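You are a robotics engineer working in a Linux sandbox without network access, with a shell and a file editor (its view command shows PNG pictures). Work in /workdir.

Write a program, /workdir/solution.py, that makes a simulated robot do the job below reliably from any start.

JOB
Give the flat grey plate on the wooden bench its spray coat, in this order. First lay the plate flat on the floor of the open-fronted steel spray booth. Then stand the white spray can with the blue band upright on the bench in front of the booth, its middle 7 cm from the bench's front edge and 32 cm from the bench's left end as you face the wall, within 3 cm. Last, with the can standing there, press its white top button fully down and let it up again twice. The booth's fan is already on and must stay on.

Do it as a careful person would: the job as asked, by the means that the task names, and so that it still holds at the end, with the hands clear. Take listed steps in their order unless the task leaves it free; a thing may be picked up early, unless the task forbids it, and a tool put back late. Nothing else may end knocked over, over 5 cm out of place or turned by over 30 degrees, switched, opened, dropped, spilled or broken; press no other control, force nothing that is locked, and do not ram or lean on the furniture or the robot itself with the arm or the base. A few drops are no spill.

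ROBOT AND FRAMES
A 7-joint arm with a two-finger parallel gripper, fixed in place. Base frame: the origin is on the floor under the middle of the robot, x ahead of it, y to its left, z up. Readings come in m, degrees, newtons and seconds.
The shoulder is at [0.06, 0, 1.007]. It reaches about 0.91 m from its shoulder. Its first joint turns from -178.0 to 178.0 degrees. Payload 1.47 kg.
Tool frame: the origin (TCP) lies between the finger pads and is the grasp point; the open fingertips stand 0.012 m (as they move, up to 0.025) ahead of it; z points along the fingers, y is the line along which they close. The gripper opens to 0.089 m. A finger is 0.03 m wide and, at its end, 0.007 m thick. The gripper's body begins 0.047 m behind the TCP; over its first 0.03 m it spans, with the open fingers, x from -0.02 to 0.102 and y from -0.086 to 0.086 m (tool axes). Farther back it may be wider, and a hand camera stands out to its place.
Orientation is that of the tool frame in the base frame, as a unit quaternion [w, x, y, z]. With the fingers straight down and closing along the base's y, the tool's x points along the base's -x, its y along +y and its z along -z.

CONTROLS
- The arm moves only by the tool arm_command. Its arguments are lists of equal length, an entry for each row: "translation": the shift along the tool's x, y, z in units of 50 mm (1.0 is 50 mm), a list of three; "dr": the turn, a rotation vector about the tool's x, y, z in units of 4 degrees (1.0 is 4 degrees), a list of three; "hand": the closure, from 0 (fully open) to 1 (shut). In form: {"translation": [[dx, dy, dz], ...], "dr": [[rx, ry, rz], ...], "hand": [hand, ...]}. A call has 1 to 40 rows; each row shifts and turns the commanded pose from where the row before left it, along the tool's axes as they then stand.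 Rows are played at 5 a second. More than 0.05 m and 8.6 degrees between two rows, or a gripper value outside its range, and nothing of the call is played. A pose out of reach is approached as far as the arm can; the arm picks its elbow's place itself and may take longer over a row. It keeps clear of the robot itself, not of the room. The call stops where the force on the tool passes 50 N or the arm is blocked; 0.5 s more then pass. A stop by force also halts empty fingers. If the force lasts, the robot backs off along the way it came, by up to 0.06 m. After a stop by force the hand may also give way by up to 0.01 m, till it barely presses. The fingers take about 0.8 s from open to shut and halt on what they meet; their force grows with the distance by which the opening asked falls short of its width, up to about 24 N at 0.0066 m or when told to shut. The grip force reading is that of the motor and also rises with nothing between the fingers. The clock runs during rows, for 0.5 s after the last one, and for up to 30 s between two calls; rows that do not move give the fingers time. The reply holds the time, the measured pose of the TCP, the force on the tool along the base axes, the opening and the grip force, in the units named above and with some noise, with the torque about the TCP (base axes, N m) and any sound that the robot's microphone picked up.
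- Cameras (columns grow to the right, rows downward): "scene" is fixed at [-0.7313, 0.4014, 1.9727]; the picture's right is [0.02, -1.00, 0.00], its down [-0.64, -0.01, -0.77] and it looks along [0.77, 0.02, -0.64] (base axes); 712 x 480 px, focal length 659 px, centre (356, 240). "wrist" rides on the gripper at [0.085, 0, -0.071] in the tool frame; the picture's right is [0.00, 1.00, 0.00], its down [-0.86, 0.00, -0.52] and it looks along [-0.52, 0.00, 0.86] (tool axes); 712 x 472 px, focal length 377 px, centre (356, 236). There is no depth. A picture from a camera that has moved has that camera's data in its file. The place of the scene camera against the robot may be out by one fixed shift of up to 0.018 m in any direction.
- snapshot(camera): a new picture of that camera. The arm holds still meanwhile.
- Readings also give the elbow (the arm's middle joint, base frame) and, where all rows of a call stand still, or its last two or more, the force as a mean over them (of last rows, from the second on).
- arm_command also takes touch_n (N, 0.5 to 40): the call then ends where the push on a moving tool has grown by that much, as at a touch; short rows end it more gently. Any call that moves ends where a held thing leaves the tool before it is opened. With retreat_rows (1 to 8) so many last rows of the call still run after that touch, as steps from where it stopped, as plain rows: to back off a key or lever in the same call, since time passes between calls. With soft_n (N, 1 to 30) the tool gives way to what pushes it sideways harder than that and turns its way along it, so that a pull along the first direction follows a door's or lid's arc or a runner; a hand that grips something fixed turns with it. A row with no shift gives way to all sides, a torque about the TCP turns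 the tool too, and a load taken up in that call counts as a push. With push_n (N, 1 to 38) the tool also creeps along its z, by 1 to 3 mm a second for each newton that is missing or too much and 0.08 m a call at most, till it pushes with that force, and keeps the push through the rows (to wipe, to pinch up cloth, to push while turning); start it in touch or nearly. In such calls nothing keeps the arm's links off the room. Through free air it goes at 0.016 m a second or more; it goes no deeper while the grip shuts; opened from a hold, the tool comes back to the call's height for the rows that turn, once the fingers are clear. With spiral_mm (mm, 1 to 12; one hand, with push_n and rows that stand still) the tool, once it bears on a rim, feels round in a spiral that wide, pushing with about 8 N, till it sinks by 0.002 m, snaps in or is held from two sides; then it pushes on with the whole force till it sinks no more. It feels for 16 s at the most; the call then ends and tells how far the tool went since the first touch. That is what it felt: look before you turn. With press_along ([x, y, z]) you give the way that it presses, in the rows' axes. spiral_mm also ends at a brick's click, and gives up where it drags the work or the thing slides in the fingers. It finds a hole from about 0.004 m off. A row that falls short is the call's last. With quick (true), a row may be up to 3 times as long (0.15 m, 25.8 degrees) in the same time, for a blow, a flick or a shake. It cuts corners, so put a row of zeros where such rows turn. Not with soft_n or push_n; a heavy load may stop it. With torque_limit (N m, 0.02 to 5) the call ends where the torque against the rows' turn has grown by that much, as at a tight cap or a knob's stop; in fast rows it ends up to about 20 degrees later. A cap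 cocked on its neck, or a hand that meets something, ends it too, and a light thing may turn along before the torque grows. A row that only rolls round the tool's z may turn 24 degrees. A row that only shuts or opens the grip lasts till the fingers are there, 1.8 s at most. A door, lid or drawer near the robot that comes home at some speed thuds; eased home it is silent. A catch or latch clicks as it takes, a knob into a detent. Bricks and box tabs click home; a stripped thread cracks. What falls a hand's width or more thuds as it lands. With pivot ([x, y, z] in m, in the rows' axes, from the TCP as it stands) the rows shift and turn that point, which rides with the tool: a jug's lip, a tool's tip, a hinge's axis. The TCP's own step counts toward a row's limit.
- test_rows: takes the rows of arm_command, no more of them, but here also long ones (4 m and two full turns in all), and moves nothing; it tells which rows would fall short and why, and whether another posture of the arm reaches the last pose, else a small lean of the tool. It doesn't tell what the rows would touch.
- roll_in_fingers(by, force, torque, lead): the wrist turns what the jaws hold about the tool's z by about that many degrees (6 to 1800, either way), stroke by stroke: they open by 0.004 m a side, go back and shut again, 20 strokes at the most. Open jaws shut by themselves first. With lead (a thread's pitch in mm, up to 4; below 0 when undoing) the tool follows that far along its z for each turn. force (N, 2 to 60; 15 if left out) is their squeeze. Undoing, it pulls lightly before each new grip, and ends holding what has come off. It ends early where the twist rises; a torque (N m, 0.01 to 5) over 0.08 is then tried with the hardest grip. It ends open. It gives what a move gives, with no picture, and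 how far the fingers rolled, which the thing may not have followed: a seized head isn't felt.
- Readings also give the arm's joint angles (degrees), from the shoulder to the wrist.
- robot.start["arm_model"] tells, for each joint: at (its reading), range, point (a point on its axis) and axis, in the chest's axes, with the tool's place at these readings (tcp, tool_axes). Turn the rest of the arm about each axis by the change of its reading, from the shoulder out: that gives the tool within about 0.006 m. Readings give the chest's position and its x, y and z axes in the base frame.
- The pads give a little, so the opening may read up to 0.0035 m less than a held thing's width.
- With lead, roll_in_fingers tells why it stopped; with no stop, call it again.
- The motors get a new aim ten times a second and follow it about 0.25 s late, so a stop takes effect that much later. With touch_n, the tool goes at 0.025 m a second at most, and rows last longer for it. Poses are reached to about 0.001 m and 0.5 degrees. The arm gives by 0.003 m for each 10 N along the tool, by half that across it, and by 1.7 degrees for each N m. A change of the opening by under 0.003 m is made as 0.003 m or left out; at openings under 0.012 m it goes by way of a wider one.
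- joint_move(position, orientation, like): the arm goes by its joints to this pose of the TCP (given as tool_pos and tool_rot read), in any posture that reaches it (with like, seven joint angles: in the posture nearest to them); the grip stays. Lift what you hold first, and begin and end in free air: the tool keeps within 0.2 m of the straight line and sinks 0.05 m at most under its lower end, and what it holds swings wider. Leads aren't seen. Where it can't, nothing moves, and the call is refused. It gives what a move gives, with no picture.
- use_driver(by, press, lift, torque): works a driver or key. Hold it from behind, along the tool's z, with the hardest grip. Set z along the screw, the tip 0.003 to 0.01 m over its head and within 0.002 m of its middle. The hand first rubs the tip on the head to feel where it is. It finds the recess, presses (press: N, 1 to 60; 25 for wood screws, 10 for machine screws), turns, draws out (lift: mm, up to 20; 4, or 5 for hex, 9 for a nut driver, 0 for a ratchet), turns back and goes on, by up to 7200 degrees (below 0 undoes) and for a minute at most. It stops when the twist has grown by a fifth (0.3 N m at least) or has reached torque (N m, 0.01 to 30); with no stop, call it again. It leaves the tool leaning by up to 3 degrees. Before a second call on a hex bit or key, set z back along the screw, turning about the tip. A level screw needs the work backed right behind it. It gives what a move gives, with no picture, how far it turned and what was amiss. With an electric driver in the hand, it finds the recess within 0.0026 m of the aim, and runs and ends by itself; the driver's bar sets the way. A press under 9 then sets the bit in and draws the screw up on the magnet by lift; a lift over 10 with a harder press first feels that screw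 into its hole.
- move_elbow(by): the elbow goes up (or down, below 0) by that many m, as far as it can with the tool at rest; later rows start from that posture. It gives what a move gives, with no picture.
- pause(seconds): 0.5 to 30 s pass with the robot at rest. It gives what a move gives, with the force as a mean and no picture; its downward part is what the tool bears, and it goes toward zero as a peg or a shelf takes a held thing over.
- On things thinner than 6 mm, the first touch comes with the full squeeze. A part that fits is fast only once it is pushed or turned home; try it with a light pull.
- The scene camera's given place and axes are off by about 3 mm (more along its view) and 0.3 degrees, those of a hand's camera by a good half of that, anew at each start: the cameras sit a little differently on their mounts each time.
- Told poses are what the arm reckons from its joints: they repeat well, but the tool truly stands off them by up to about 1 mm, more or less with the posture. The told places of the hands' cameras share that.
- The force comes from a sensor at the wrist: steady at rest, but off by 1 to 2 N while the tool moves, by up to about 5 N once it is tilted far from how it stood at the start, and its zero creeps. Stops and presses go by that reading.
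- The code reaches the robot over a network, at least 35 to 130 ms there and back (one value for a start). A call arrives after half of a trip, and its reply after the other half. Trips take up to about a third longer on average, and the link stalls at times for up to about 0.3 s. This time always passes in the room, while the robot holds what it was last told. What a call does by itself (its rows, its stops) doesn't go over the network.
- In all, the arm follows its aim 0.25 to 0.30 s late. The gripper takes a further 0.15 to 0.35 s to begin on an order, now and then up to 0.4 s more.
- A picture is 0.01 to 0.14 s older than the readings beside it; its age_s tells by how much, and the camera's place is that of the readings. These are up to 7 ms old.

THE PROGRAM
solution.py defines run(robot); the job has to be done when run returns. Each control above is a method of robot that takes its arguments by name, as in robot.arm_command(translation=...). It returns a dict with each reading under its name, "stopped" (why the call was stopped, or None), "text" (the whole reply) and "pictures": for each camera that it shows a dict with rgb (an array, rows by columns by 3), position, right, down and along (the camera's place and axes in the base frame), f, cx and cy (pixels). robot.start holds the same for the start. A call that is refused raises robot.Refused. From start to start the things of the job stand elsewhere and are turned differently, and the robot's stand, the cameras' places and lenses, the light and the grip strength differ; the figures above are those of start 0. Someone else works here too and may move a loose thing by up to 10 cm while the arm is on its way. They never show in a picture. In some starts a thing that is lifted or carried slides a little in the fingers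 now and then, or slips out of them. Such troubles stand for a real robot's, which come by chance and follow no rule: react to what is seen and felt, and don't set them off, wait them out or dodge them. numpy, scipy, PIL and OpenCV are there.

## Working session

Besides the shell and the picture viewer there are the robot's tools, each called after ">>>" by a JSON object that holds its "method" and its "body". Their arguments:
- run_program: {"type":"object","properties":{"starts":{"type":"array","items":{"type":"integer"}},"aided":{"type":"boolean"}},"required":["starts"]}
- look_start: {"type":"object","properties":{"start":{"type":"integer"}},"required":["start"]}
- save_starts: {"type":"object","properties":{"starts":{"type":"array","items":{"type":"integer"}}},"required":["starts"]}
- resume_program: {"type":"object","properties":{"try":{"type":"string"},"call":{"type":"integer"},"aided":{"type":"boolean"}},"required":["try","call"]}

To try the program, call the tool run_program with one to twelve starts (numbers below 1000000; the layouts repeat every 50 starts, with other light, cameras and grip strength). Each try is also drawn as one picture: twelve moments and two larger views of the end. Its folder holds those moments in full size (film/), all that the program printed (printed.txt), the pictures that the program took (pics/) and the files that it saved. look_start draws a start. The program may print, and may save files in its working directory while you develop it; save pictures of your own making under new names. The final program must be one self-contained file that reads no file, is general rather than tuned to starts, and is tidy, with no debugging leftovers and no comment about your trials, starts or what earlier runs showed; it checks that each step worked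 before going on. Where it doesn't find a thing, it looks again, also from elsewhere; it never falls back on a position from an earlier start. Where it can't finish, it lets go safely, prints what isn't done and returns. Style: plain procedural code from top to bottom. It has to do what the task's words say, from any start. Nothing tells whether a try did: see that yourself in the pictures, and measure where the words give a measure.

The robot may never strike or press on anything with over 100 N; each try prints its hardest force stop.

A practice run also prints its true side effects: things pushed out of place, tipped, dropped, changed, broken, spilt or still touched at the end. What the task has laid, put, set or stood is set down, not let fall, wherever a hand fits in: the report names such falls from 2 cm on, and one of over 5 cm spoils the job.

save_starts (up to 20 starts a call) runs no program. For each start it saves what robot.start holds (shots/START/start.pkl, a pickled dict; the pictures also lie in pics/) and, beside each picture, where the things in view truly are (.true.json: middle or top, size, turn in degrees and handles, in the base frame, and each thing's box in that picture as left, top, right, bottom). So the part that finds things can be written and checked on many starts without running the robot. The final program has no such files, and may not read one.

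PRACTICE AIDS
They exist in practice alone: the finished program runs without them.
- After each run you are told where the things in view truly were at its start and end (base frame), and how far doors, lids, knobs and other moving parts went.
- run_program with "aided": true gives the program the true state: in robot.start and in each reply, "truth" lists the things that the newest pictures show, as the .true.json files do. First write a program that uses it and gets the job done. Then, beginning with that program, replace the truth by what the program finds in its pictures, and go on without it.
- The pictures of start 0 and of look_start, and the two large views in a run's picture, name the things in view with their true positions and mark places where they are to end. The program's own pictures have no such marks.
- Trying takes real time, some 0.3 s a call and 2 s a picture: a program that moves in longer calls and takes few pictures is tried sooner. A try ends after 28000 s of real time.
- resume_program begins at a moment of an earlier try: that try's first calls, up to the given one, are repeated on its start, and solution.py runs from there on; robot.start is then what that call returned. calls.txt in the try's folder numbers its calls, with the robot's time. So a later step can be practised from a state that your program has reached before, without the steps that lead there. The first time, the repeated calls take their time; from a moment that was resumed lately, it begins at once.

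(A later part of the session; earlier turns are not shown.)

```bash
cd /workdir/dev; cat p4_job.py; cat dbg.py mk.sh fk.sh
```

```text
# ---------------------------------------------------------------- looking round

def apart(first, second):
    return np.linalg.norm(first[:2] - second[:2])


def obstacles():
    """The loose things that the empty hand has to keep off."""
    return cell.clutter + ([] if cell.can is None else [(cell.can, cell.can + (0, 0, 0.175), CAN_RADIUS)])


def survey(u):
    """Look down on a stretch of the bench from above everything that stands on it."""
    poses = np.array([(u + aside, v, 0.3, yaw, lean) for aside in (-0.08, 0, 0.08) for v in (-0.07, 0)
                      for yaw in range(45, 136, 15) for lean in (28, 42)])
    dislikes = 4 * np.abs(poses[:, 0] - u) - 4 * poses[:, 1] + 0.01 * np.abs(poses[:, 3] - 90) - 0.02 * poses[:, 4]
    travel(poses, dislikes, obstacles())
    return look()


def seek(finder, near, name):
    """Look for a thing from here, then from along the bench, nearest first, then with the scene camera."""
    found = finder(look())
    for u in sorted(SURVEY_STOPS, key=lambda stop: abs(stop - near[0])):
        if found is None:
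            found = finder(survey(u))
    if found is None:
        found = finder(look("scene"))
    if found is None:
        raise Trouble(f"the {name} is nowhere to be seen")
    return found


def get_bearings():
    """Find the bench, sharpen it from above, and note where the can and the plate show."""
    scene, views = look("scene"), [look()]
    for turn in (70, -140, 0):
        guess_bench([scene] + views)
        if fit_bench(views):
            break
        play([tool_pose() + (0, 0, 0, turn, 0)], 0.03, 6)
        views.append(look())
    else:
        raise Trouble("the bench is nowhere to be seen")
    cell.can = find_can(scene)
    views += [survey(SURVEY_STOPS[0]), survey(SURVEY_STOPS[-1])]
    if not (calibrate_camera(views) and fit_bench(views)):
        raise Trouble("the bench does not look as expected")
    sightings = [can for can in map(find_can, [scene] + views) if can is not None]
    cell.can = sightings[-1] if sightings else seek(find_can, (SURVEY_STOPS[1], 0), "can")


# ---------------------------------------------------------------- carrying

def as_load(points, radius):
    """Balls round points of a held thing, in the tool frame."""
    place, axes = tool_frame()
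    return [(7, (point - place) @ axes, radius) for point in points]


def grip_and_lift(closure, width, rise):
    """Close on a thing and lift it; return the force on the empty hand, or None if nothing came up."""
    empty = force_up()
    set_hand(closure)
    if abs(cell.reading["finger_gap"] - width) > 0.004:
        return None
    if play([shifted(tool_pose(), up=rise)], 0.004, 4) or empty - force_up() < 0.6:
        return None
    return empty


def carry(goals, costs, things, load, empty):
    """Carry the load low over the bench in short steps, as long as the hand still bears it."""
    gap, weight = cell.reading["finger_gap"], empty - force_up()
    route = plan_route(goals, costs, things, load) if len(goals) else None
    for station in np.vstack(route) if route else ():
        if hop(station) or abs(cell.reading["finger_gap"] - gap) > 0.002:
            return
        if empty - cell.reading["wrist_force"][2] < weight / 2 and empty - force_up() < weight / 2:
            return


def set_down():
    """Lower the hand until what it holds is borne from below, and open."""
    if cell.reading["finger_gap"] > OPEN_GAP * (1 - cell.hand) + 0.004:
        play([shifted(tool_pose(), up=-CARRY_HEIGHT - 0.01)], 0.002, 4, touch_n=3)
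    set_hand(OPEN)


# ---------------------------------------------------------------- the can

def can_grip(foot, yaw, lean):
    """The slanted grip on the can's band, with the top passing between the palm and the camera."""
    return shifted(np.r_[foot[:2], np.clip(foot[2], 0, CARRY_HEIGHT) + 0.132, yaw, lean], along=-0.009)


def backed_off(grip):
    """The pose behind a grip on the can from which the fingers clear its top."""
    return shifted(grip, along=-0.105 / np.cos(np.radians(grip[4])))


def reach_can():
    """Bring the open fingers round the can; say whether it stood still meanwhile."""
    turns = np.arange(-120, 121, 15)
    grips = np.array([can_grip(cell.can, bearing(cell.can) + turn, lean) for lean in (35, 48) for turn in turns])
    dislikes = 0.003 * np.abs(grips[:, 3] - bearing(cell.can)) + 0.03 * grips[:, 4]
    over = travel([backed_off(grip) for grip in grips], dislikes, obstacles(), (grips, cell.clutter))
    for back, allowed in ((0.07, 0.02), (0.0, 0.005)):
        expected, cell.can = cell.can, find_can(look())
        if cell.can is None or apart(cell.can, expected) > allowed:
            play([over], 0.015, 4)
            cell.can = seek(find_can, expected, "can")
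            return False
        if not slide_to(shifted(can_grip(cell.can, *over[3:]), along=-back), cell.clutter):
            play([over], 0.015, 4)
            return False
    return True


def move_can(spot, tolerance, keep_off=()):
    """Stand the can on a spot, taking it anew until it is seen to stand there."""
    for _ in range(TRIES):
        if apart(cell.can, spot) < tolerance:
            return
        if not reach_can():
            continue
        rise = CARRY_HEIGHT - np.clip(cell.can[2], 0, PLATE_HEIGHT)
        load = as_load([cell.can + (0, 0, height) for height in (0.03, 0.09, 0.15)], CAN_RADIUS)
        empty = grip_and_lift(CAN_CLOSURE, 2 * CAN_RADIUS, rise)
        if empty is not None:
            yaws = bearing(spot) + np.arange(-120, 121, 15)
            poses = [can_grip(np.r_[spot, CARRY_HEIGHT], yaw, tool_pose()[4]) for yaw in yaws]
            then = [backed_off(shifted(pose, up=-CARRY_HEIGHT)) for pose in poses], cell.clutter
            things = cell.clutter + list(keep_off)
            carry(*goals_at(poses, np.zeros(len(poses)), things, load, then), things, load, empty)
        set_down()
        cell.can = np.r_[shifted(tool_pose(), along=0.009)[:2], 0]
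        play([backed_off(tool_pose())], 0.015, 4)
        cell.can = seek(find_can, cell.can, "can")
    if apart(cell.can, spot) > tolerance:
        raise Trouble("the can could not be brought to its place")


# ---------------------------------------------------------------- the plate

def floor_under(point):
    inside = BOOTH[0][0] < point[0] < BOOTH[1][0] and point[1] > BOOTH[0][1] - 0.02
    return BOOTH_FLOOR if inside else 0.0


def plate_grip(plate, yaw, lean, offset):
    """The grip across the plate's width, offset along it, with the fingertips on the ground.

    yaw only picks one of the ways round.
    """
    yaw += wrap(plate[3] - yaw, 180)
    tips = TIP_OPEN * np.cos(np.radians(lean)) + 0.014 * abs(np.sin(np.radians(lean)))
    middle = plate[:3] + offset * heading(yaw)
    return np.r_[middle[:2], floor_under(middle) + tips, yaw, lean]


def booth_goals(lean, offset):
    """Stations from which to lay the plate, held with that lean and offset, in the booth; their costs; the load."""
    yaws = bearing(PLATE_SPOT) + np.arange(-165, 166, 15)
    lows = np.array([plate_grip(np.r_[PLATE_SPOT, 0, yaw], yaw, lean, offset) for yaw in yaws])
    poses = lows + (0, 0, CARRY_HEIGHT - BOOTH_FLOOR, 0, 0)
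    load = [(7, (along - offset, aside, 0) @ tool_axes((0, 0, 0, 0, lean)), 0.012)
            for along in (-0.055, 0, 0.055) for aside in (-0.033, 0.033)]
    then = lows + (0, 0, PLATE_LOOK_HEIGHT, 0, 0), obstacles()
    return *goals_at(poses, np.zeros(len(poses)), obstacles(), load, then), load


def reach_plate():
    """Bring the open fingers down on both sides of the plate; return the grip's lean and offset, or None."""
    leans = {lean: min(booth_goals(lean, 0)[1], default=np.inf) + 0.08 * abs(lean) for lean in (0, 10, -10, 20, -20)}
    ways = [(bearing(cell.plate) + turn, lean, offset) for turn in (0, 180, -180) for lean in leans
            for offset in (0, 0.018, -0.018, 0.035, -0.035)]
    grips = np.array([plate_grip(cell.plate, *way) for way in ways])
    overs = grips + (0, 0, PLATE_LOOK_HEIGHT if floor_under(cell.plate) else 0.13, 0, 0)
    over = travel(overs, [leans[lean] + 40 * abs(offset) for _, lean, offset in ways], obstacles(), (grips, obstacles()))
    way = ways[np.linalg.norm(overs - over, axis=1).argmin()]
    for allowed in (0.02, 0.006, 0.002):
        expected, cell.plate = cell.plate, find_plate(look())
        if cell.plate is None or apart(cell.plate, expected) > allowed or abs(wrap(cell.plate[3] - expected[3], 180)) > 8:
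            play([over], 0.015, 4)
            cell.plate = seek(find_plate, expected, "plate")
            return None
        grip = plate_grip(cell.plate, over[3], *way[1:])
        if not slide_to(shifted(grip, up=0.018), obstacles()):
            play([over], 0.015, 4)
            return None
    play([shifted(grip, up=-0.005)], 0.002, 4, touch_n=3)
    if tool_pose()[2] > grip[2] + 0.0035:
        play([shifted(grip, up=PLATE_LOOK_HEIGHT)], 0.01, 4)
        return None
    play([shifted(tool_pose(), up=0.002)], 0.002, 4)
    return way[1:]


def plate_is_laid():
    return apart(cell.plate, PLATE_SPOT) < 0.03


def lay_plate():
    """Lay the plate on the booth's floor, taking it anew until it is seen to lie there."""
    for _ in range(TRIES):
        if plate_is_laid():
            return
        hold = reach_plate()
        if hold is None:
            continue
        empty = grip_and_lift(PLATE_CLOSURE, PLATE_WIDTH, CARRY_HEIGHT - floor_under(tool_pose()))
        if empty is not None:
            goals, costs, load = booth_goals(*hold)
            carry(goals, costs, obstacles(), load, empty)
        set_down()
        play([shifted(tool_pose(), up=PLATE_LOOK_HEIGHT)], 0.006, 4)
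        cell.plate = seek(find_plate, tool_pose(), "plate")
    if not plate_is_laid():
        raise Trouble("the plate could not be brought into the booth")


# ---------------------------------------------------------------- the button

def hover_over_button():
    """Hold the fingers straight over the button of the can, once that is seen to stand on its spot."""
    for _ in range(TRIES):
        move_can(CAN_SPOT, 0.015)
        expected, yaws = cell.can, bearing(cell.can) + np.arange(-120, 121, 15)
        lows = np.array([(*cell.can[:2], BUTTON_TOP + TIP_SHUT - 0.01, yaw, 0) for yaw in yaws])
        over = travel(lows + (0, 0, 0.05, 0, 0), np.zeros(len(lows)), obstacles(), (lows, []))
        cell.can = seek(find_can, expected, "can")
        if apart(cell.can, tool_pose()) < 0.006 and apart(cell.can, CAN_SPOT) < 0.02:
            return np.r_[cell.can[:2], over[2:]]
    raise Trouble("the can does not stay on its spot")


def push_button(over):
    """Push the button down step by step until it sinks no more, and let it up; say if it went all the way."""
    top = BUTTON_TOP + TIP_SHUT
    above = np.r_[over[:2], top + 0.004, over[3:]]
    play([over, above], 0.01, 4)
    play([above], 0.01, 4)
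    empty, depth = force_up(), top - tool_pose()[2]
    for _ in range(16):
        cell.reading = cell.robot.arm_command(translation=[[0, 0, 0.05], [0, 0, 0], [0, 0, 0]],
                                              dr=[[0, 0, 0]] * 3, hand=[SHUT] * 3)
        before, depth, push = depth, top - tool_pose()[2], cell.reading["wrist_force"][2] - empty
        bottomed = depth > 0.7 * BUTTON_TRAVEL and depth - before < 0.00025 and push > 15
        if bottomed or push > 39 or depth > 2.5 * BUTTON_TRAVEL or cell.reading["stopped"]:
            break
    play([shifted(over, up=0.02)], 0.005, 4)
    return 0.7 * BUTTON_TRAVEL < depth < 2.5 * BUTTON_TRAVEL and push > 15


def spray():
    """Press the button fully down and let it up again, twice."""
    presses = 0
    for _ in range(4):
        over = hover_over_button()
        set_hand(SHUT)
        presses += push_button(over)
        set_hand(OPEN)
        if presses == 2:
            return
    raise Trouble(f"the button went fully down {presses} times only")


# ---------------------------------------------------------------- the job

def let_go():
    """Set down whatever is held and draw the hand back."""
    if cell.hand in (PLATE_CLOSURE, CAN_CLOSURE):
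        set_down()
    if hasattr(cell, "origin"):
        slide_to(shifted(tool_pose(), along=-0.08), [])


def run(robot):
    cell.robot, cell.reading, cell.hand = robot, robot.start, OPEN
    cell.camera_shift, cell.can, cell.clutter = np.zeros(3), None, []
    to_do = ["lay the plate in the booth", "stand the can on its spot", "press the button twice"]
    try:
        get_bearings()
        cell.plate = cell.can
        move_can(PARKING, 0.05, keep_off=[(np.r_[CAN_SPOT, 0], np.r_[CAN_SPOT, 0.05], 0.005)])
        cell.plate = seek(find_plate, cell.plate, "plate")
        lay_plate()
        to_do.pop(0)
        move_can(CAN_SPOT, 0.015)
        to_do.pop(0)
        spray()
        to_do.pop(0)
        if apart(seek(find_can, CAN_SPOT, "can"), CAN_SPOT) > 0.03:
            raise Trouble("the can has left its spot")
        survey(SURVEY_STOPS[1])
        print("Done: the plate lies in the booth, the can stands on its spot, and its button was pressed twice.")
    except (Trouble, robot.Refused) as trouble:
        let_go()
        print(f"Stopped because {trouble}. Not done: {'; '.join(to_do) or 'the final check'}.")


# ---- development wrapper
import pickle, time, traceback
np.set_printoptions(precision=4, suppress=True, linewidth=200)
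LOG = []
class Proxy:
    def __init__(self, robot):
        self.r, self.start, self.Refused = robot, robot.start, robot.Refused
        self.th = {t['name']: t for t in robot.start.get('truth', [])}
        self.n = 0
    def __getattr__(self, name):
        def call(**k):
            r = getattr(self.r, name)(**k); self.n += 1
            who = '>'.join(f.name for f in traceback.extract_stack()[-6:-1] if f.name not in ('wrapped', 'run', 'job', '<module>'))
            if name == 'snapshot':
                p = dict(r['pictures'][k['camera']])
                LOG.append((who, k['camera'], dict(pictures={k['camera']: p}, truth=r.get('truth', [])), dict(cell.reading, pictures=None),
                            dict(origin=getattr(cell, 'origin', None), axes=getattr(cell, 'axes', None), shift=cell.camera_shift)))
                s = ''
                for t in r.get('truth', []):
                    self.th[t['name']] = t
                    if hasattr(cell, 'origin') and t['name'][:5] in ('blue ', 'prime', 'box o'):
                        s += f" | {t['name'][:5]} {to_bench(t['centre']).round(3)} yaw {wrap(t['yaw'] - np.degrees(np.arctan2(cell.axes[1, 0], cell.axes[0, 0])), 180):.0f} tilt {t['tilt']}"
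                    if t['name'] == 'spray can button': s += f" btn {t.get('now')}"
                print(f'#{self.n} PIC {len(LOG) - 1} {k["camera"]} {who}{s}')
            else:
                old = cell.reading; cell.reading = r
                pose = tool_pose() if hasattr(cell, 'origin') else None
                gap = clearance(np.array([r['joint angles']], float), [])[0] if pose is not None else 0
                cell.reading = old
                print(f'#{self.n} {name[:5]} {who} t{r["clock"]} {pose} J{np.int32(r["joint angles"])} F{r["wrist_force"]} M{r["moment"]} g{r["finger_gap"]}/{r["finger_force"]} c{gap:.3f}',
                      ('STOP ' + r['stopped'][:70]) if r['stopped'] else '', 'REACH' if 'out of reach' in r['text'] and name != 'move_elbow' else '',
                      [l for l in r['text'].split('\n') if 'sound' in l.lower() or 'heard' in l.lower()] or '')
            return r
        return call
def _trace(name):
    f = globals()[name]
    def wrapped(*a, **k):
        t = time.process_time(); r = f(*a, **k)
        print(f'   {name} ({time.process_time() - t:.1f}s) ->', str(r).replace('\n', ''))
        return r
    globals()[name] = wrapped
for _n in ('find_can', 'find_plate', 'plan_route', 'fit_bench', 'calibrate_camera', 'reach_can', 'reach_plate', 'push_button', 'grip_and_lift'):
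    _trace(_n)
job = run
def run(robot):
    p = Proxy(robot)
    try:
        job(p)
    finally:
        if 'spray booth floor' in p.th and hasattr(cell, 'origin'):
            b = p.th['spray booth floor']
            print('FRAME error at can spot', (to_bench(np.array(b['top']) - 0.29 * heading(b['yaw'] + 90))[:2] - CAN_SPOT) * 1000)
        pickle.dump(LOG, open('log.pkl', 'wb'))
#!/bin/sh
cd /workdir/dev
if [ "$1" = final ]; then cat p1_head.py p2_arm.py p3_see.py p4_job.py > ../solution.py; else cat p1_head.py p2_arm.py p3_see.py p4_job.py dbg.py > ../solution.py; fi
python -m pyflakes ../solution.py 2>/dev/null; python -c "import ast;ast.parse(open('../solution.py').read())"
#!/bin/bash
export OMP_NUM_THREADS=1 OPENBLAS_NUM_THREADS=1; cd /workdir/dev; python -c "import lib"
python fake.py "$@" $(seq 0 14) > /tmp/f1 2>&1 & sleep 3; python fake.py "$@" $(seq 15 29) > /tmp/f2 2>&1; wait; cat /tmp/f1 /tmp/f2
```

```bash
cd /workdir/dev; cat fake.py; cat diag.py; cat lay.py common.py lib.py
```

```text
"""kinematic stand-in: python fake.py [-p seed] ids"""
from common import *
from lib import *
import whole,sys,time,traceback,io,contextlib
class Fake:
    class Refused(Exception): pass
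    def __init__(s,i,rng=None,verbose=False):
        st=start(i); th=truth(i); s.o,s.a,_,_=frame(th); cell.reading=st; set_bench(s.o,np.degrees(s.a)); s.start=st
        s.can=to_bench(th['blue spray paint can']['centre'])-(0,0,0.092)
        p=th['primed frame badge']; s.plate=np.r_[to_bench(p['centre'])-(0,0,0.004),p['yaw']-np.degrees(s.a)]
        s.box=None
        if rng is not None: s.shuffle(rng)
        s.init=(s.can.copy(),s.plate.copy())
        s.J=np.array([st['joint angles']],float); s.gap=0.0888; s.held=None; s.clock=0; s.minc=(1,None); s.minel=1; s.verbose=verbose; s.minroom=99; s.calls=0
    def shuffle(s,rng):
        for _ in range(1000):
            a=rng.uniform(0,360); d=rng.uniform(0,0.1)*heading(a); t=rng.uniform(-90,90)
            p=s.plate+np.r_[d,t]; c=p[:3]+Rotation.from_euler('z',t,degrees=True).apply(s.can-s.plate[:3])
            C=np.array([p[:3]+x*0.065*heading(p[3])+y*0.0425*heading(p[3]+90) for x in(-1,0,1) for y in(-1,0,1)])
            def dist(P): return min(np.linalg.norm(np.maximum(np.maximum(np.array(b[0])[:2]-P[:,:2],P[:,:2]-np.array(b[1])[:2]),0),axis=1).min() for b in (BOOTH,CABINET))
            if p[1]>0.035 and c[1]>0.005 and dist(C)>0.01 and dist(c[None])>0.06 and p[0]<1.1: s.plate,s.can=p,c; return
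    def tool(s):
        O,F=link_frames(s.J); return O[0,7],F[0,7],O[0]
    def reply(s,stopped=None,text=''):
        p,R,O=s.tool(); q=Rotation.from_matrix(cell.axes@R).as_quat(); s.calls+=1
        f={None:0,'can':-3.7,'plate':-1.4}[s.held]+getattr(s,'push',0)
        r=dict(s.start,tool_pos=cell.origin+cell.axes@p,tool_rot=[q[3],*q[:3]],wrist_force=[0,0,f],finger_gap=s.gap,stopped=stopped,text=text,clock=s.clock); r['joint angles']=s.J[0].copy()
        return r
    def track(s):
        p,R,O=s.tool()
        if s.held=='can': s.can=p+R@s.rel
        if s.held=='plate': s.plate=np.r_[p+R@s.rel,np.degrees(np.arctan2(R[0,1],-R[1,1]))]
        c=clearance(s.J,[])[0]
        if c<s.minc[0]: s.minc=(float(round(c,3)),'>'.join(f.name for f in traceback.extract_stack()[-7:-3]))
        s.minel=min(s.minel,O[3,2]-O[0,2]); s.minroom=min(s.minroom,joint_room(s.J)[0])
    def arm_command(s,translation,dr,hand,touch_n=None):
        assert len(translation)<=40
        p,R,_=s.tool()
        for t,d,h in zip(translation,dr,hand):
            assert np.linalg.norm(t)<=1 and np.linalg.norm(d)*4<=8.6
            p=p+R@np.array(t)*0.05; R=R@Rotation.from_rotvec(np.array(d)*4,degrees=True).as_matrix(); s.clock+=0.2
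            stop=None
            if h==1 and s.gap==0:
                if p[2]<0.225: s.push=getattr(s,'push',0)+(0.225-p[2])*1800; p[2]=0.225
                elif p[2]>0.226: s.push=0
            if touch_n:
                low=(p+R@s.rel)[2] if s.held else p[2]-0.012*abs(R[2,2])-0.015*abs(R[2,0])
                if low<floor_under(p): p[2]+=floor_under(p)-low; stop='touch'
            pose=np.r_[p,np.degrees(np.arctan2(R[0,1],-R[1,1])),np.degrees(np.arctan2(R[2,0],-R[2,2]))]
            s.J,miss=follow(s.J,pose[None],4); s.track()
            if miss[0]>0.003: return s.reply(text='out of reach')
            if stop: return s.reply(stop)
            if h==0: s.gap,s.held=0.0888,None
            elif h==1: s.gap=0
            elif s.held is None:
                s.held='can' if h==CAN_CLOSURE else 'plate'; s.gap=0.0652 if h==CAN_CLOSURE else 0.0848
                s.rel=(getattr(s,s.held)[:3]-p)@R
        return s.reply()
    def joint_move(s,position,orientation,like):
        J0=s.J.copy()
        for k in (0.25,0.5,0.75,1):
            s.J=J0+k*(np.array(like)-J0); s.track()
            if s.held: s.minz=min(getattr(s,'minz',1),getattr(s,s.held)[2]-(0.013 if s.held=='plate' else 0)*0)
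        s.clock+=1.0; return s.reply()
    def pause(s,seconds): s.clock+=seconds; return s.reply()
    def move_elbow(s,by):
        p,R,O=s.tool(); pose=np.r_[p,np.degrees(np.arctan2(R[0,1],-R[1,1])),np.degrees(np.arctan2(R[2,0],-R[2,2]))]; z0=O[3,2]
        for _ in range(200):
            O,F=link_frames(s.J); ax=F[0,:7,:,2]*JOINT_SIGNS[:,None]
            n=np.linalg.svd(np.c_[np.cross(ax,O[0,7]-O[0,:7]),ax].T)[2][-1]
            J,_=follow(s.J+np.array([[2],[-2]])*n,np.array([pose,pose]),2); z=link_frames(J)[0][:,3,2]; k=z.argmax()
            if z[k]<O[0,3,2]+1e-4 or z[k]>z0+by or joint_room(J)[k]<-5: break
            s.J=J[k:k+1]; s.track()
        s.clock+=1.5; return s.reply()
def one(i,rng=None,verbose=False):
    F=Fake(i,rng)
    whole.look=lambda camera='wrist':camera
    whole.find_can=lambda v:F.can.copy(); whole.find_plate=lambda v:F.plate.copy()
    whole.guess_bench=lambda v:None; whole.fit_bench=lambda v:True; whole.calibrate_camera=lambda v:True
    if hasattr(whole,'find_clutter'): whole.find_clutter=lambda v:[]
    out=io.StringIO(); t=time.time(); F.notes=[]
    T=whole.__dict__.setdefault('_travel',whole.travel); C=whole.__dict__.setdefault('_carry',whole.carry)
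    def tr(*a):
        r=T(*a); F.notes.append(f'{sys._getframe(1).f_code.co_name[:9]}({r[3]:.0f},{r[4]:.0f})'); return r
    def ca(*a):
        r=C(*a); F.notes.append(f'->{tool_pose()[3]:.0f}'); return r
    whole.travel=tr; whole.carry=ca
    with contextlib.redirect_stdout(out): run(F)
    o=out.getvalue().strip()
    print(i,'OK' if o.startswith('Done') else 'FAIL '+o[:70],f'cpu {time.time()-t:.0f} clock {F.clock:.0f} calls {F.calls} minc {F.minc} minz {getattr(F,"minz",0):.3f} elbow {F.minel:.2f} room {F.minroom:.0f}',' '.join(F.notes[2:]),*([x.round(3) for x in F.init] if rng else []),flush=True)
if __name__=='__main__':
    a=sys.argv[1:]; seed=None
    if a and a[0]=='-p': seed=int(a[1]); a=a[2:]
    for i in [int(x) for x in a] or ids(): one(i,None if seed is None else np.random.default_rng(seed*100+i))
from fake import *
def why(J,things=(),load=()):
    origins, frames = link_frames(J[None])
    balls=[*ARM_BALLS,*FINGER_BALLS,*load]
    links, middles, radii = (np.array(c) for c in zip(*balls))
    points = (origins[:, links] + np.einsum("nbij,bj->nbi", frames[:, links], middles))[0]
    mast = to_bench(np.r_[MAST, 0])
    robot = [(cell.shoulder - (0, 0, 1), cell.shoulder, 0.06), (mast, mast + (0, 0, 2), 0.01)]
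    solids = [(*box, 0.0) for box in FIXTURES] + robot + list(things)
    names='bench boothL boothR roof panel switch cab handle wall nbL nbR column mast'.split()+['thing']*9
    low, high, rounding = (np.array(c) for c in zip(*solids))
    g=np.linalg.norm(np.maximum(np.maximum(low-points[:,None],points[:,None]-high),0),axis=2)-rounding-radii[:,None]
    g[len(ARM_BALLS):,0]=1
    b,s=np.unravel_index(g.argmin(),g.shape)
    return f'ball{b}(L{links[b]})-{names[s]} {g.min():.3f} J{np.int32(J)} elbow {(origins[0,3]-origins[0,0]).round(2)}'
if __name__=='__main__':
    F=Fake(15); F.J=np.array([[30.5, -50.7, 29.2, 113.0, 22.1, 87.3, 4.3]]); print(why(F.J[0])); F.move_elbow(0.15); print(why(F.J[0])); print(why(np.array([67.0, -40.0, 15.1, 114.0, -0.9, 82.4, 25.6])))
    import whole
    PR=whole.plan_route
    def pr(goal,things,load=()):
        r=PR(goal,things,load)
        print('plan',tool_pose().round(2),goal.round(2),'ok' if r is not None else 'NONE',why(np.array(cell.reading['joint angles']),things,load),file=sys.stderr)
        if r is None:
            J=np.array([cell.reading['joint angles']],float); h=tool_pose()
            for k in np.linspace(0,1,41):
                J,m=follow(J,(h+(goal-h)*k)[None],3)
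                if round(k*40)%5==0: print('      ',round(k,2),why(J[0],things,load),file=sys.stderr)
            raise SystemExit
        return r
    whole.plan_route=pr
    for i in sys.argv[1:]:
        try: one(int(i))
        except SystemExit: pass
from common import *
np.set_printoptions(precision=3,suppress=True)
for i in ids():
    th=truth(i); s=start(i); o,a,u,v=frame(th)
    B=lambda p: np.array([(np.array(p[:2])-o)@u,(np.array(p[:2])-o)@v])
    p=th['primed frame badge']; c=th['blue spray paint can']
    print(i,'yaw',round(np.degrees(a)),'sh',B([0.06,0]),'tcp',B(s['tool_pos']),s['tool_pos'][2],'plate',B(p['centre']),(p['yaw']-round(np.degrees(a)))%180,'can',B(c['centre']),'r %.2f'%np.hypot(c['centre'][0]-.06,c['centre'][1]),'cam',B(s['pictures']['scene']['position']), [ (n,B(t['centre'])) for n,t in th.items() if 'gauze' in n], B(th['paint bench top']['top']) if 'paint bench top' in th else '')
import json,pickle,os
import numpy as np
np.set_printoptions(precision=4,suppress=True,linewidth=160)
def truth(i):
    th={}
    for c in ['scene','wrist']:
        for t in json.load(open(f'/workdir/shots/{i}/pics/000_{c}.true.json'))['things']:
            th.setdefault(t['name'],t)
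    return th
def start(i): return pickle.load(open(f'/workdir/shots/{i}/start.pkl','rb'))
def frame(th):
    """origin (front-left corner), yaw of u axis"""
    if 'spray booth floor' in th:
        b=th['spray booth floor']; a=np.radians(b['yaw']); off=(0.32,0.36)
    else:
        b=th['paint bench top']; a=np.radians(b['yaw']-90); off=(0.65,0.305)
    u=np.array([np.cos(a),np.sin(a)]); v=np.array([-u[1],u[0]])
    o=np.array(b['top'][:2])-off[0]*u-off[1]*v
    return o,a,u,v
def ids(): return sorted(int(x) for x in os.listdir('/workdir/shots'))
def cam_bench(i,c):
    s=start(i); o,a,u,v=frame(truth(i)); p=dict(s['pictures'][c])
    R=np.array([[u[0],u[1],0],[v[0],v[1],0],[0,0,1]])
    p['position']=R@(p['position']-np.array([o[0],o[1],0.9]))
    for k in('right','down','along'): p[k]=R@p[k]
    return p
def proj(p,X):
    d=np.asarray(X,float)-p['position']; z=d@p['along']
    return np.stack([p['cx']+p['f']*(d@p['right'])/z,p['cy']+p['f']*(d@p['down'])/z],-1)
def ray(p,x,y):
    d=p['along']+(x-p['cx'])/p['f']*p['right']+(y-p['cy'])/p['f']*p['down']; return d/np.linalg.norm(d)
def tri(obs):
    A=np.zeros((3,3));b=np.zeros(3)
    for i,c,x,y in obs:
        p=cam_bench(i,c); d=ray(p,x,y); M=np.eye(3)-np.outer(d,d); A+=M; b+=M@p['position']
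    return np.linalg.solve(A,b)
def onz(i,c,x,y,z=0):
    p=cam_bench(i,c); d=ray(p,x,y); return p['position']+d*(z-p['position'][2])/d[2]
import os
_d=os.path.dirname(os.path.abspath(__file__))
_src=''.join(open(_d+'/'+f).read() for f in ('p1_head.py','p2_arm.py','p3_see.py','p4_job.py') if os.path.exists(_d+'/'+f))
open(_d+'/whole.py','w').write(_src)
from whole import *
import whole
cell.camera_shift=np.zeros(3)
```

```bash
cd /workdir/dev; ./mk.sh; wc -l ../solution.py; ls /workdir /workdir/tries 2>/dev/null | head -50
```

```text
1052 ../solution.py
/workdir:
dev
pics
runs
shots
solution.py
start0
summ.py
```

>>> {"method": "run_program", "body": {"starts": [0,2,5], "aided": true}}

```text
start 0: the program ran to its end; ended at 315 s after 280 calls; force stops 0; side effects: none; picture: runs/007_start0/film.png
truly, at the start (base frame, m): primed frame badge middle [0.254, 0.299, 0.904], turned 88.0 degrees; spray booth floor top [0.311, 0.665, 0.904], turned -45.0 degrees; blue spray paint can middle [0.232, 0.34, 1.0], turned 178.0 degrees; spray can button middle [0.232, 0.34, 1.104], slid to -0.0 (shut 0.0, open 0.004); spray booth fan switch middle [0.233, 0.473, 1.34], turned to 90.0 degrees (shut 0.0, open 90.0)
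truly, at the end (base frame, m): primed frame badge middle [0.315, 0.656, 0.908], turned 69.0 degrees; spray booth floor top [0.311, 0.665, 0.904], turned -45.0 degrees; blue spray paint can middle [0.105, 0.462, 0.992], turned -167.0 degrees; paint bench top top [0.506, 0.392, 0.9], turned 45.0 degrees; spray can button middle [0.105, 0.462, 1.096], slid to -0.0 (shut 0.0, open 0.004); spray booth fan switch middle [0.233, 0.473, 1.34], turned to 90.0 degrees (shut 0.0, open 90.0)
truly, parts that move: spray can button slides from 0 (shut) to 4 (open) mm: -0 at the start, -0 to 4 on the way, -0 at the end; spray booth fan switch turns from 0 (shut) to 90 (open) degrees: 90 at the start, 90 to 90 on the way, 90 at the end; drying cabinet door turns from 0 (shut) to 110 (open) degrees: 0 at the start, 0 to 0 on the way, 0 at the end; drying cabinet start key slides from 0 (shut) to 4 (open) mm: -0 at the start, -0 to -0 on the way, -0 at the end
, 132.0974,   1.9835,  60.688 , -32.1021]]), array([[  0.7957,   0.0001,   0.3001,  89.9978,  42.0168,  32.949 , -54.3395, -20.4733, 134.0465,   3.4226,  60.8678, -30.5563],       [  0.774 ,   0.0001,   0.3001,  89.998 ,  42.0149,  31.2854, -56.0922, -16.9324, 135.7727,   5.026 ,  61.1438, -29.0217],       [  0.7522,   0.0001,   0.3001,  89.9983,  42.0131,  29.7738, -57.8202, -13.4085, 137.2703,   6.7802,  61.5116, -27.4914],       [  0.7305,   0.0001,   0.3001,  89.9985,  42.0112,  28.4016, -59.5105,  -9.8979, 138.5336,   8.6698,  61.9654, -25.9595],       [  0.7087,   0.0001,   0.3001,  89.9988,  42.0093,  27.154 , -61.1496,  -6.4006, 139.557 ,  10.6783,  62.499 , -24.4213],       [  0.687 ,   0.0001,   0.3001,  89.999 ,  42.0075,  26.0132, -62.7237,  -2.9194, 140.3359,  12.7877,  63.1058, -22.8741],       [  0.6652,   0.    ,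   0.3   ,  89.9993,  42.0056,  24.9589, -64.2207,   0.5398, 140.8663,  14.9787,  63.7788, -21.3164],       [  0.6435,   0.    ,   0.3   ,  89.9995,  42.0037,  23.9685, -65.6301,   3.9682, 141.1458,  17.2315,  64.5116, -19.7482],       [  0.6217,   0.    ,   0.3   ,  89.9998,  42.0019,  23.0182, -66.9451,   7.3542, 141.1733,  19.5262,  65.2983, -18.171 ],       [  0.6   ,   0.    ,   0.3   ,  90.    ,  42.    ,  22.0838, -68.162 ,  10.6843, 140.9494,  21.8429,  66.1341, -16.5865]])]
#275 joint survey>travel><genexpr>>hop t311.1 [ 0.8931 -0.0002  0.3    89.9584 41.9869] J[ 23 -38 -26 123  14  62 -50] F[-0.3, -0.5, -0.2] M[0.1, -0.02, 0.05] g0.0888/0.0 c0.168   
#276 joint survey>travel><genexpr>>hop t312.2 [ 0.8171  0.0004  0.3002 89.8214 41.9617] J[ 33 -52 -23 132   2  60 -32] F[-0.3, -0.1, -0.4] M[0.07, -0.04, 0.02] g0.0888/0.0 c0.168   
#277 joint survey>travel><genexpr>>hop t313.1 [ 0.7742  0.0002  0.3003 89.9584 41.9869] J[ 30 -55 -16 135   5  61 -29] F[-0.3, -0.3, -0.3] M[0.09, -0.04, 0.03] g0.0888/0.0 c0.168   
#278 joint survey>travel><genexpr>>hop t314.2 [ 0.6869  0.0003  0.3001 89.6506 42.1373] J[ 25 -62  -2 140  12  62 -22] F[-0.2, -0.5, -0.4] M[0.11, -0.03, 0.04] g0.0888/0.1 c0.137   
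#279 joint survey>travel><genexpr>>hop t315.2 [ 0.5998  0.0001  0.2999 90.0824 42.1081] J[ 22 -68  10 141  21  65 -16] F[-0.3, -0.6, -0.4] M[0.14, -0.03, 0.06] g0.0888/0.1 c0.070   
#280 PIC 37 wrist survey>look | prime [0.33  0.355 0.008] yaw -66 tilt 0 | blue  [0.32  0.069 0.092] yaw 58 tilt 0 btn -0.0
Done: the plate lies in the booth, the can stands on its spot, and its button was pressed twice.
FRAME error at can spot [ 1.7043 -1.7011]

start 2: the program ran to its end; ended at 235 s after 210 calls; force stops 0; side effects: none; picture: runs/007_start2/film.png
truly, at the start (base frame, m): primed frame badge middle [0.435, 0.395, 0.904], turned -130.0 degrees; spray booth floor top [0.1, 0.64, 0.904], turned 0.0 degrees; blue spray paint can middle [0.427, 0.35, 1.0], turned -40.0 degrees; paint bench top top [0.43, 0.585, 0.9], turned 90.0 degrees; spray can button middle [0.427, 0.35, 1.104], slid to -0.0 (shut 0.0, open 0.004)
truly, at the end (base frame, m): primed frame badge middle [0.11, 0.637, 0.908], turned -80.0 degrees; spray booth floor top [0.1, 0.64, 0.904], turned 0.0 degrees; blue spray paint can middle [0.101, 0.351, 0.992], turned 46.0 degrees; paint bench top top [0.43, 0.585, 0.9], turned 90.0 degrees; spray can button middle [0.101, 0.351, 1.096], slid to -0.0 (shut 0.0, open 0.004); spray booth fan switch middle [0.18, 0.449, 1.34], turned to 90.0 degrees (shut 0.0, open 90.0)
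truly, parts that move: spray can button slides from 0 (shut) to 4 (open) mm: -0 at the start, -0 to -0 on the way, -0 at the end; drying cabinet door turns from 0 (shut) to 110 (open) degrees: 0 at the start, 0 to 0 on the way, 0 at the end; drying cabinet start key slides from 0 (shut) to 4 (open) mm: -0 at the start, -0 to -0 on the way, -0 at the end; spray booth fan switch turns from 0 (shut) to 90 (open) degrees: 90 at the start, 90 to 90 on the way, 90 at the end
.4641, -64.2351,   6.0873, 139.0943,  12.9349,  67.0993, -11.3131],       [  0.25  ,   0.    ,   0.3   ,  90.    ,  42.    ,  79.5578, -68.4248,   8.3241, 141.7635,  11.7727,  64.4546,  -5.3248]])]
#204 joint seek>survey>travel><genexpr>>hop t231.5 [  0.2972   0.0462   0.2795 125.3232  14.0877] J[ 69 -34   6 115  14  89 -49] F[-0.5, 0.1, -0.2] M[-0.03, -0.07, 0.0] g0.0888/0.1 c0.041   
#205 joint seek>survey>travel><genexpr>>hop t232.7 [  0.2738   0.023    0.29   107.6423  28.346 ] J[ 75 -51   3 129  16  76 -29] F[-0.6, 0.2, -0.4] M[0.01, -0.09, -0.03] g0.0888/0.0 c0.055   
   plan_route (0.0s) -> [array([[  0.2678,   0.0172,   0.2925, 103.2318,  31.7595,  77.1873, -55.6743,   3.5785, 132.9941,  15.5682,  73.3699, -23.7383],       [  0.2619,   0.0115,   0.295 ,  98.8212,  35.173 ,  78.3874, -60.0659,   4.5979, 136.1958,  14.4663,  70.0939, -17.6603],       [  0.2559,   0.0057,   0.2975,  94.4106,  38.5865,  79.3841, -64.3173,   6.1178, 139.1481,  13.002 ,  67.05  , -11.345 ],       [  0.25  ,   0.    ,   0.3   ,  90.    ,  42.    ,  80.1331, -68.3536,   8.125 , 141.7867,  11.2479,  64.3517,  -4.8595]])]
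   plan_route (0.0s) -> [array([[  0.2678,   0.0172,   0.2925, 103.2318,  31.7595,  76.9668, -55.6835,   3.6731, 132.9842,  15.7226,  73.4166, -23.883 ],       [  0.2619,   0.0115,   0.295 ,  98.8212,  35.173 ,  77.9574, -60.0917,   4.7695, 136.1765,  14.7972,  70.1837, -17.9643],       [  0.2559,   0.0057,   0.2975,  94.4106,  38.5865,  78.7593, -64.3719,   6.3499, 139.1209,  13.5273,  67.1738, -11.8185],       [  0.25  ,   0.    ,   0.3   ,  90.    ,  42.    ,  79.3304, -68.4535,   8.4025, 141.7541,  11.9799,  64.4966,  -5.5085]])]
   plan_route (0.0s) -> [array([[  0.2678,   0.0172,   0.2925, 103.2318,  31.7595,  77.8384, -55.6488,   3.2986, 133.0228,  15.1113,  73.2348, -23.3104],       [  0.2619,   0.0115,   0.295 ,  98.8212,  35.173 ,  79.6564, -59.9957,   4.0886, 136.2506,  13.4859,  69.8408, -16.7605],       [  0.2559,   0.0057,   0.2975,  94.4106,  38.5865,  81.2272, -64.1682,   5.4258, 139.2225,  11.4442,  66.7135,  -9.9418],       [  0.25  ,   0.    ,   0.3   ,  90.    ,  42.    ,  82.4998, -68.0781,   7.2921, 141.8711,   9.0769,  63.9777,  -2.9368]])]
#206 arm_c let_go>slide_to>play t235.4 [  0.2846  -0.0123   0.3604 107.8036  28.1847] J[ 75 -49   0 115  14  89 -29] F[-0.6, 0.2, -0.4] M[0.0, -0.07, -0.02] g0.0888/0.0 c0.018   
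Stopped because the hand found no free way. Not done: press the button twice.
FRAME error at can spot [-0.3717 -0.7602]

start 5: the program ran to its end; ended at 246 s after 219 calls; force stops 0; side effects: none; picture: runs/007_start5/film.png
truly, at the start (base frame, m): primed frame badge middle [0.449, 0.24, 0.904], turned 99.0 degrees; spray booth floor top [0.347, 0.7, 0.904], turned -45.0 degrees; blue spray paint can middle [0.421, 0.276, 1.0], turned -171.0 degrees; paint bench top top [0.541, 0.428, 0.9], turned 45.0 degrees; spray can button middle [0.421, 0.276, 1.104], slid to -0.0 (shut 0.0, open 0.004); spray booth fan switch middle [0.268, 0.508, 1.34], turned to 90.0 degrees (shut 0.0, open 90.0)
truly, at the end (base frame, m): primed frame badge middle [0.338, 0.65, 0.908], turned 97.0 degrees; spray booth floor top [0.347, 0.7, 0.904], turned -45.0 degrees; blue spray paint can middle [-0.012, 0.671, 0.992], turned -174.0 degrees; paint bench top top [0.541, 0.428, 0.9], turned 45.0 degrees; spray can button middle [-0.012, 0.671, 1.096], slid to -0.0 (shut 0.0, open 0.004); spray booth fan switch middle [0.268, 0.508, 1.34], turned to 90.0 degrees (shut 0.0, open 90.0)
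truly, parts that move: spray can button slides from 0 (shut) to 4 (open) mm: -0 at the start, -0 to -0 on the way, -0 at the end; spray booth fan switch turns from 0 (shut) to 90 (open) degrees: 90 at the start, 90 to 90 on the way, 90 at the end; drying cabinet door turns from 0 (shut) to 110 (open) degrees: 0 at the start, 0 to 0 on the way, 0 at the end; drying cabinet start key slides from 0 (shut) to 4 (open) mm: -0 at the start, -0 to -0 on the way, -0 at the end
.008] yaw -38 tilt 0 | blue  [0.089 0.086 0.092] yaw 51 tilt 0 btn -0.0
   find_plate (0.3s) -> [  0.3526   0.3161   0.0013 142.6923]
#210 arm_c lay_plate>reach_plate>play t239.7 [  0.3522   0.3156   0.0555 142.6766  19.7524] J[ 49  36  20  75  -2  52 -31] F[0.1, 0.1, 0.0] M[-0.03, 0.0, 0.02] g0.0889/0.1 c0.050   
#211 PIC 36 wrist lay_plate>reach_plate>seek>look | prime [0.351 0.319 0.008] yaw -38 tilt 0 | blue  [0.089 0.086 0.092] yaw 51 tilt 0 btn -0.0
   find_plate (0.3s) -> [  0.3528   0.3162   0.0012 142.6932]
   reach_plate (1.8s) -> None
   plan_route (0.0s) -> [array([[  0.3528,   0.3162,   0.0551, 142.6932,  20.    ,  50.8037,  36.4906,  18.7252,  75.6756,  -0.2728,  52.3642, -33.052 ]])]
#212 joint reach_plate>travel><genexpr>>hop t241.5 [  0.3523   0.3164   0.0551 142.7558  20.2433] J[ 50  36  18  75   0  52 -33] F[0.3, -0.7, -0.1] M[0.09, 0.02, 0.01] g0.0889/0.1 c0.051   
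#213 PIC 37 wrist lay_plate>reach_plate>look | prime [0.351 0.319 0.008] yaw -38 tilt 0 | blue  [0.089 0.086 0.092] yaw 51 tilt 0 btn -0.0
   find_plate (0.3s) -> [  0.3538   0.3167   0.0009 142.593 ]
#214 arm_c lay_plate>reach_plate>slide_to>play t243.1 [  0.3543   0.3165   0.0383 142.6766  19.7524] J[ 50  37  18  77   0  50 -33] F[0.6, 0.0, -0.4] M[0.02, 0.08, 0.03] g0.0889/0.1 c0.067   
#215 PIC 38 wrist lay_plate>reach_plate>look | prime [0.351 0.319 0.008] yaw -38 tilt 0 | blue  [0.089 0.086 0.092] yaw 51 tilt 0 btn -0.0
   find_plate (0.2s) -> [  0.3524   0.3164   0.001  142.7225]
#216 arm_c lay_plate>reach_plate>slide_to>play t244.4 [  0.3525   0.3162   0.0378 142.6766  19.7524] J[ 50  37  18  77   0  50 -33] F[-0.1, 0.2, -0.3] M[-0.02, -0.01, 0.01] g0.0889/0.1 c0.067   
#217 PIC 39 wrist lay_plate>reach_plate>look | prime [0.351 0.319 0.008] yaw -38 tilt 0 | blue  [0.089 0.086 0.092] yaw 51 tilt 0 btn -0.0
   find_plate (0.2s) -> [  0.3503   0.3178   0.0014 142.6977]
#218 arm_c lay_plate>reach_plate>play t245.9 [  0.3528   0.3162   0.0558 142.7691  20.3282] J[ 50  36  19  76   0  52 -33] F[0.2, -0.3, -0.3] M[0.04, 0.01, 0.02] g0.0889/0.1 c0.051   
#219 PIC 40 wrist lay_plate>reach_plate>seek>look | prime [0.351 0.319 0.008] yaw -38 tilt 0 | blue  [0.089 0.086 0.092] yaw 51 tilt 0 btn -0.0
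   find_plate (0.3s) -> [  0.3525   0.3165   0.0006 142.6782]
   reach_plate (1.8s) -> None
Stopped because the plate could not be brought into the booth. Not done: lay the plate in the booth; stand the can on its spot; press the button twice.
FRAME error at can spot [2.685  0.8372]
```

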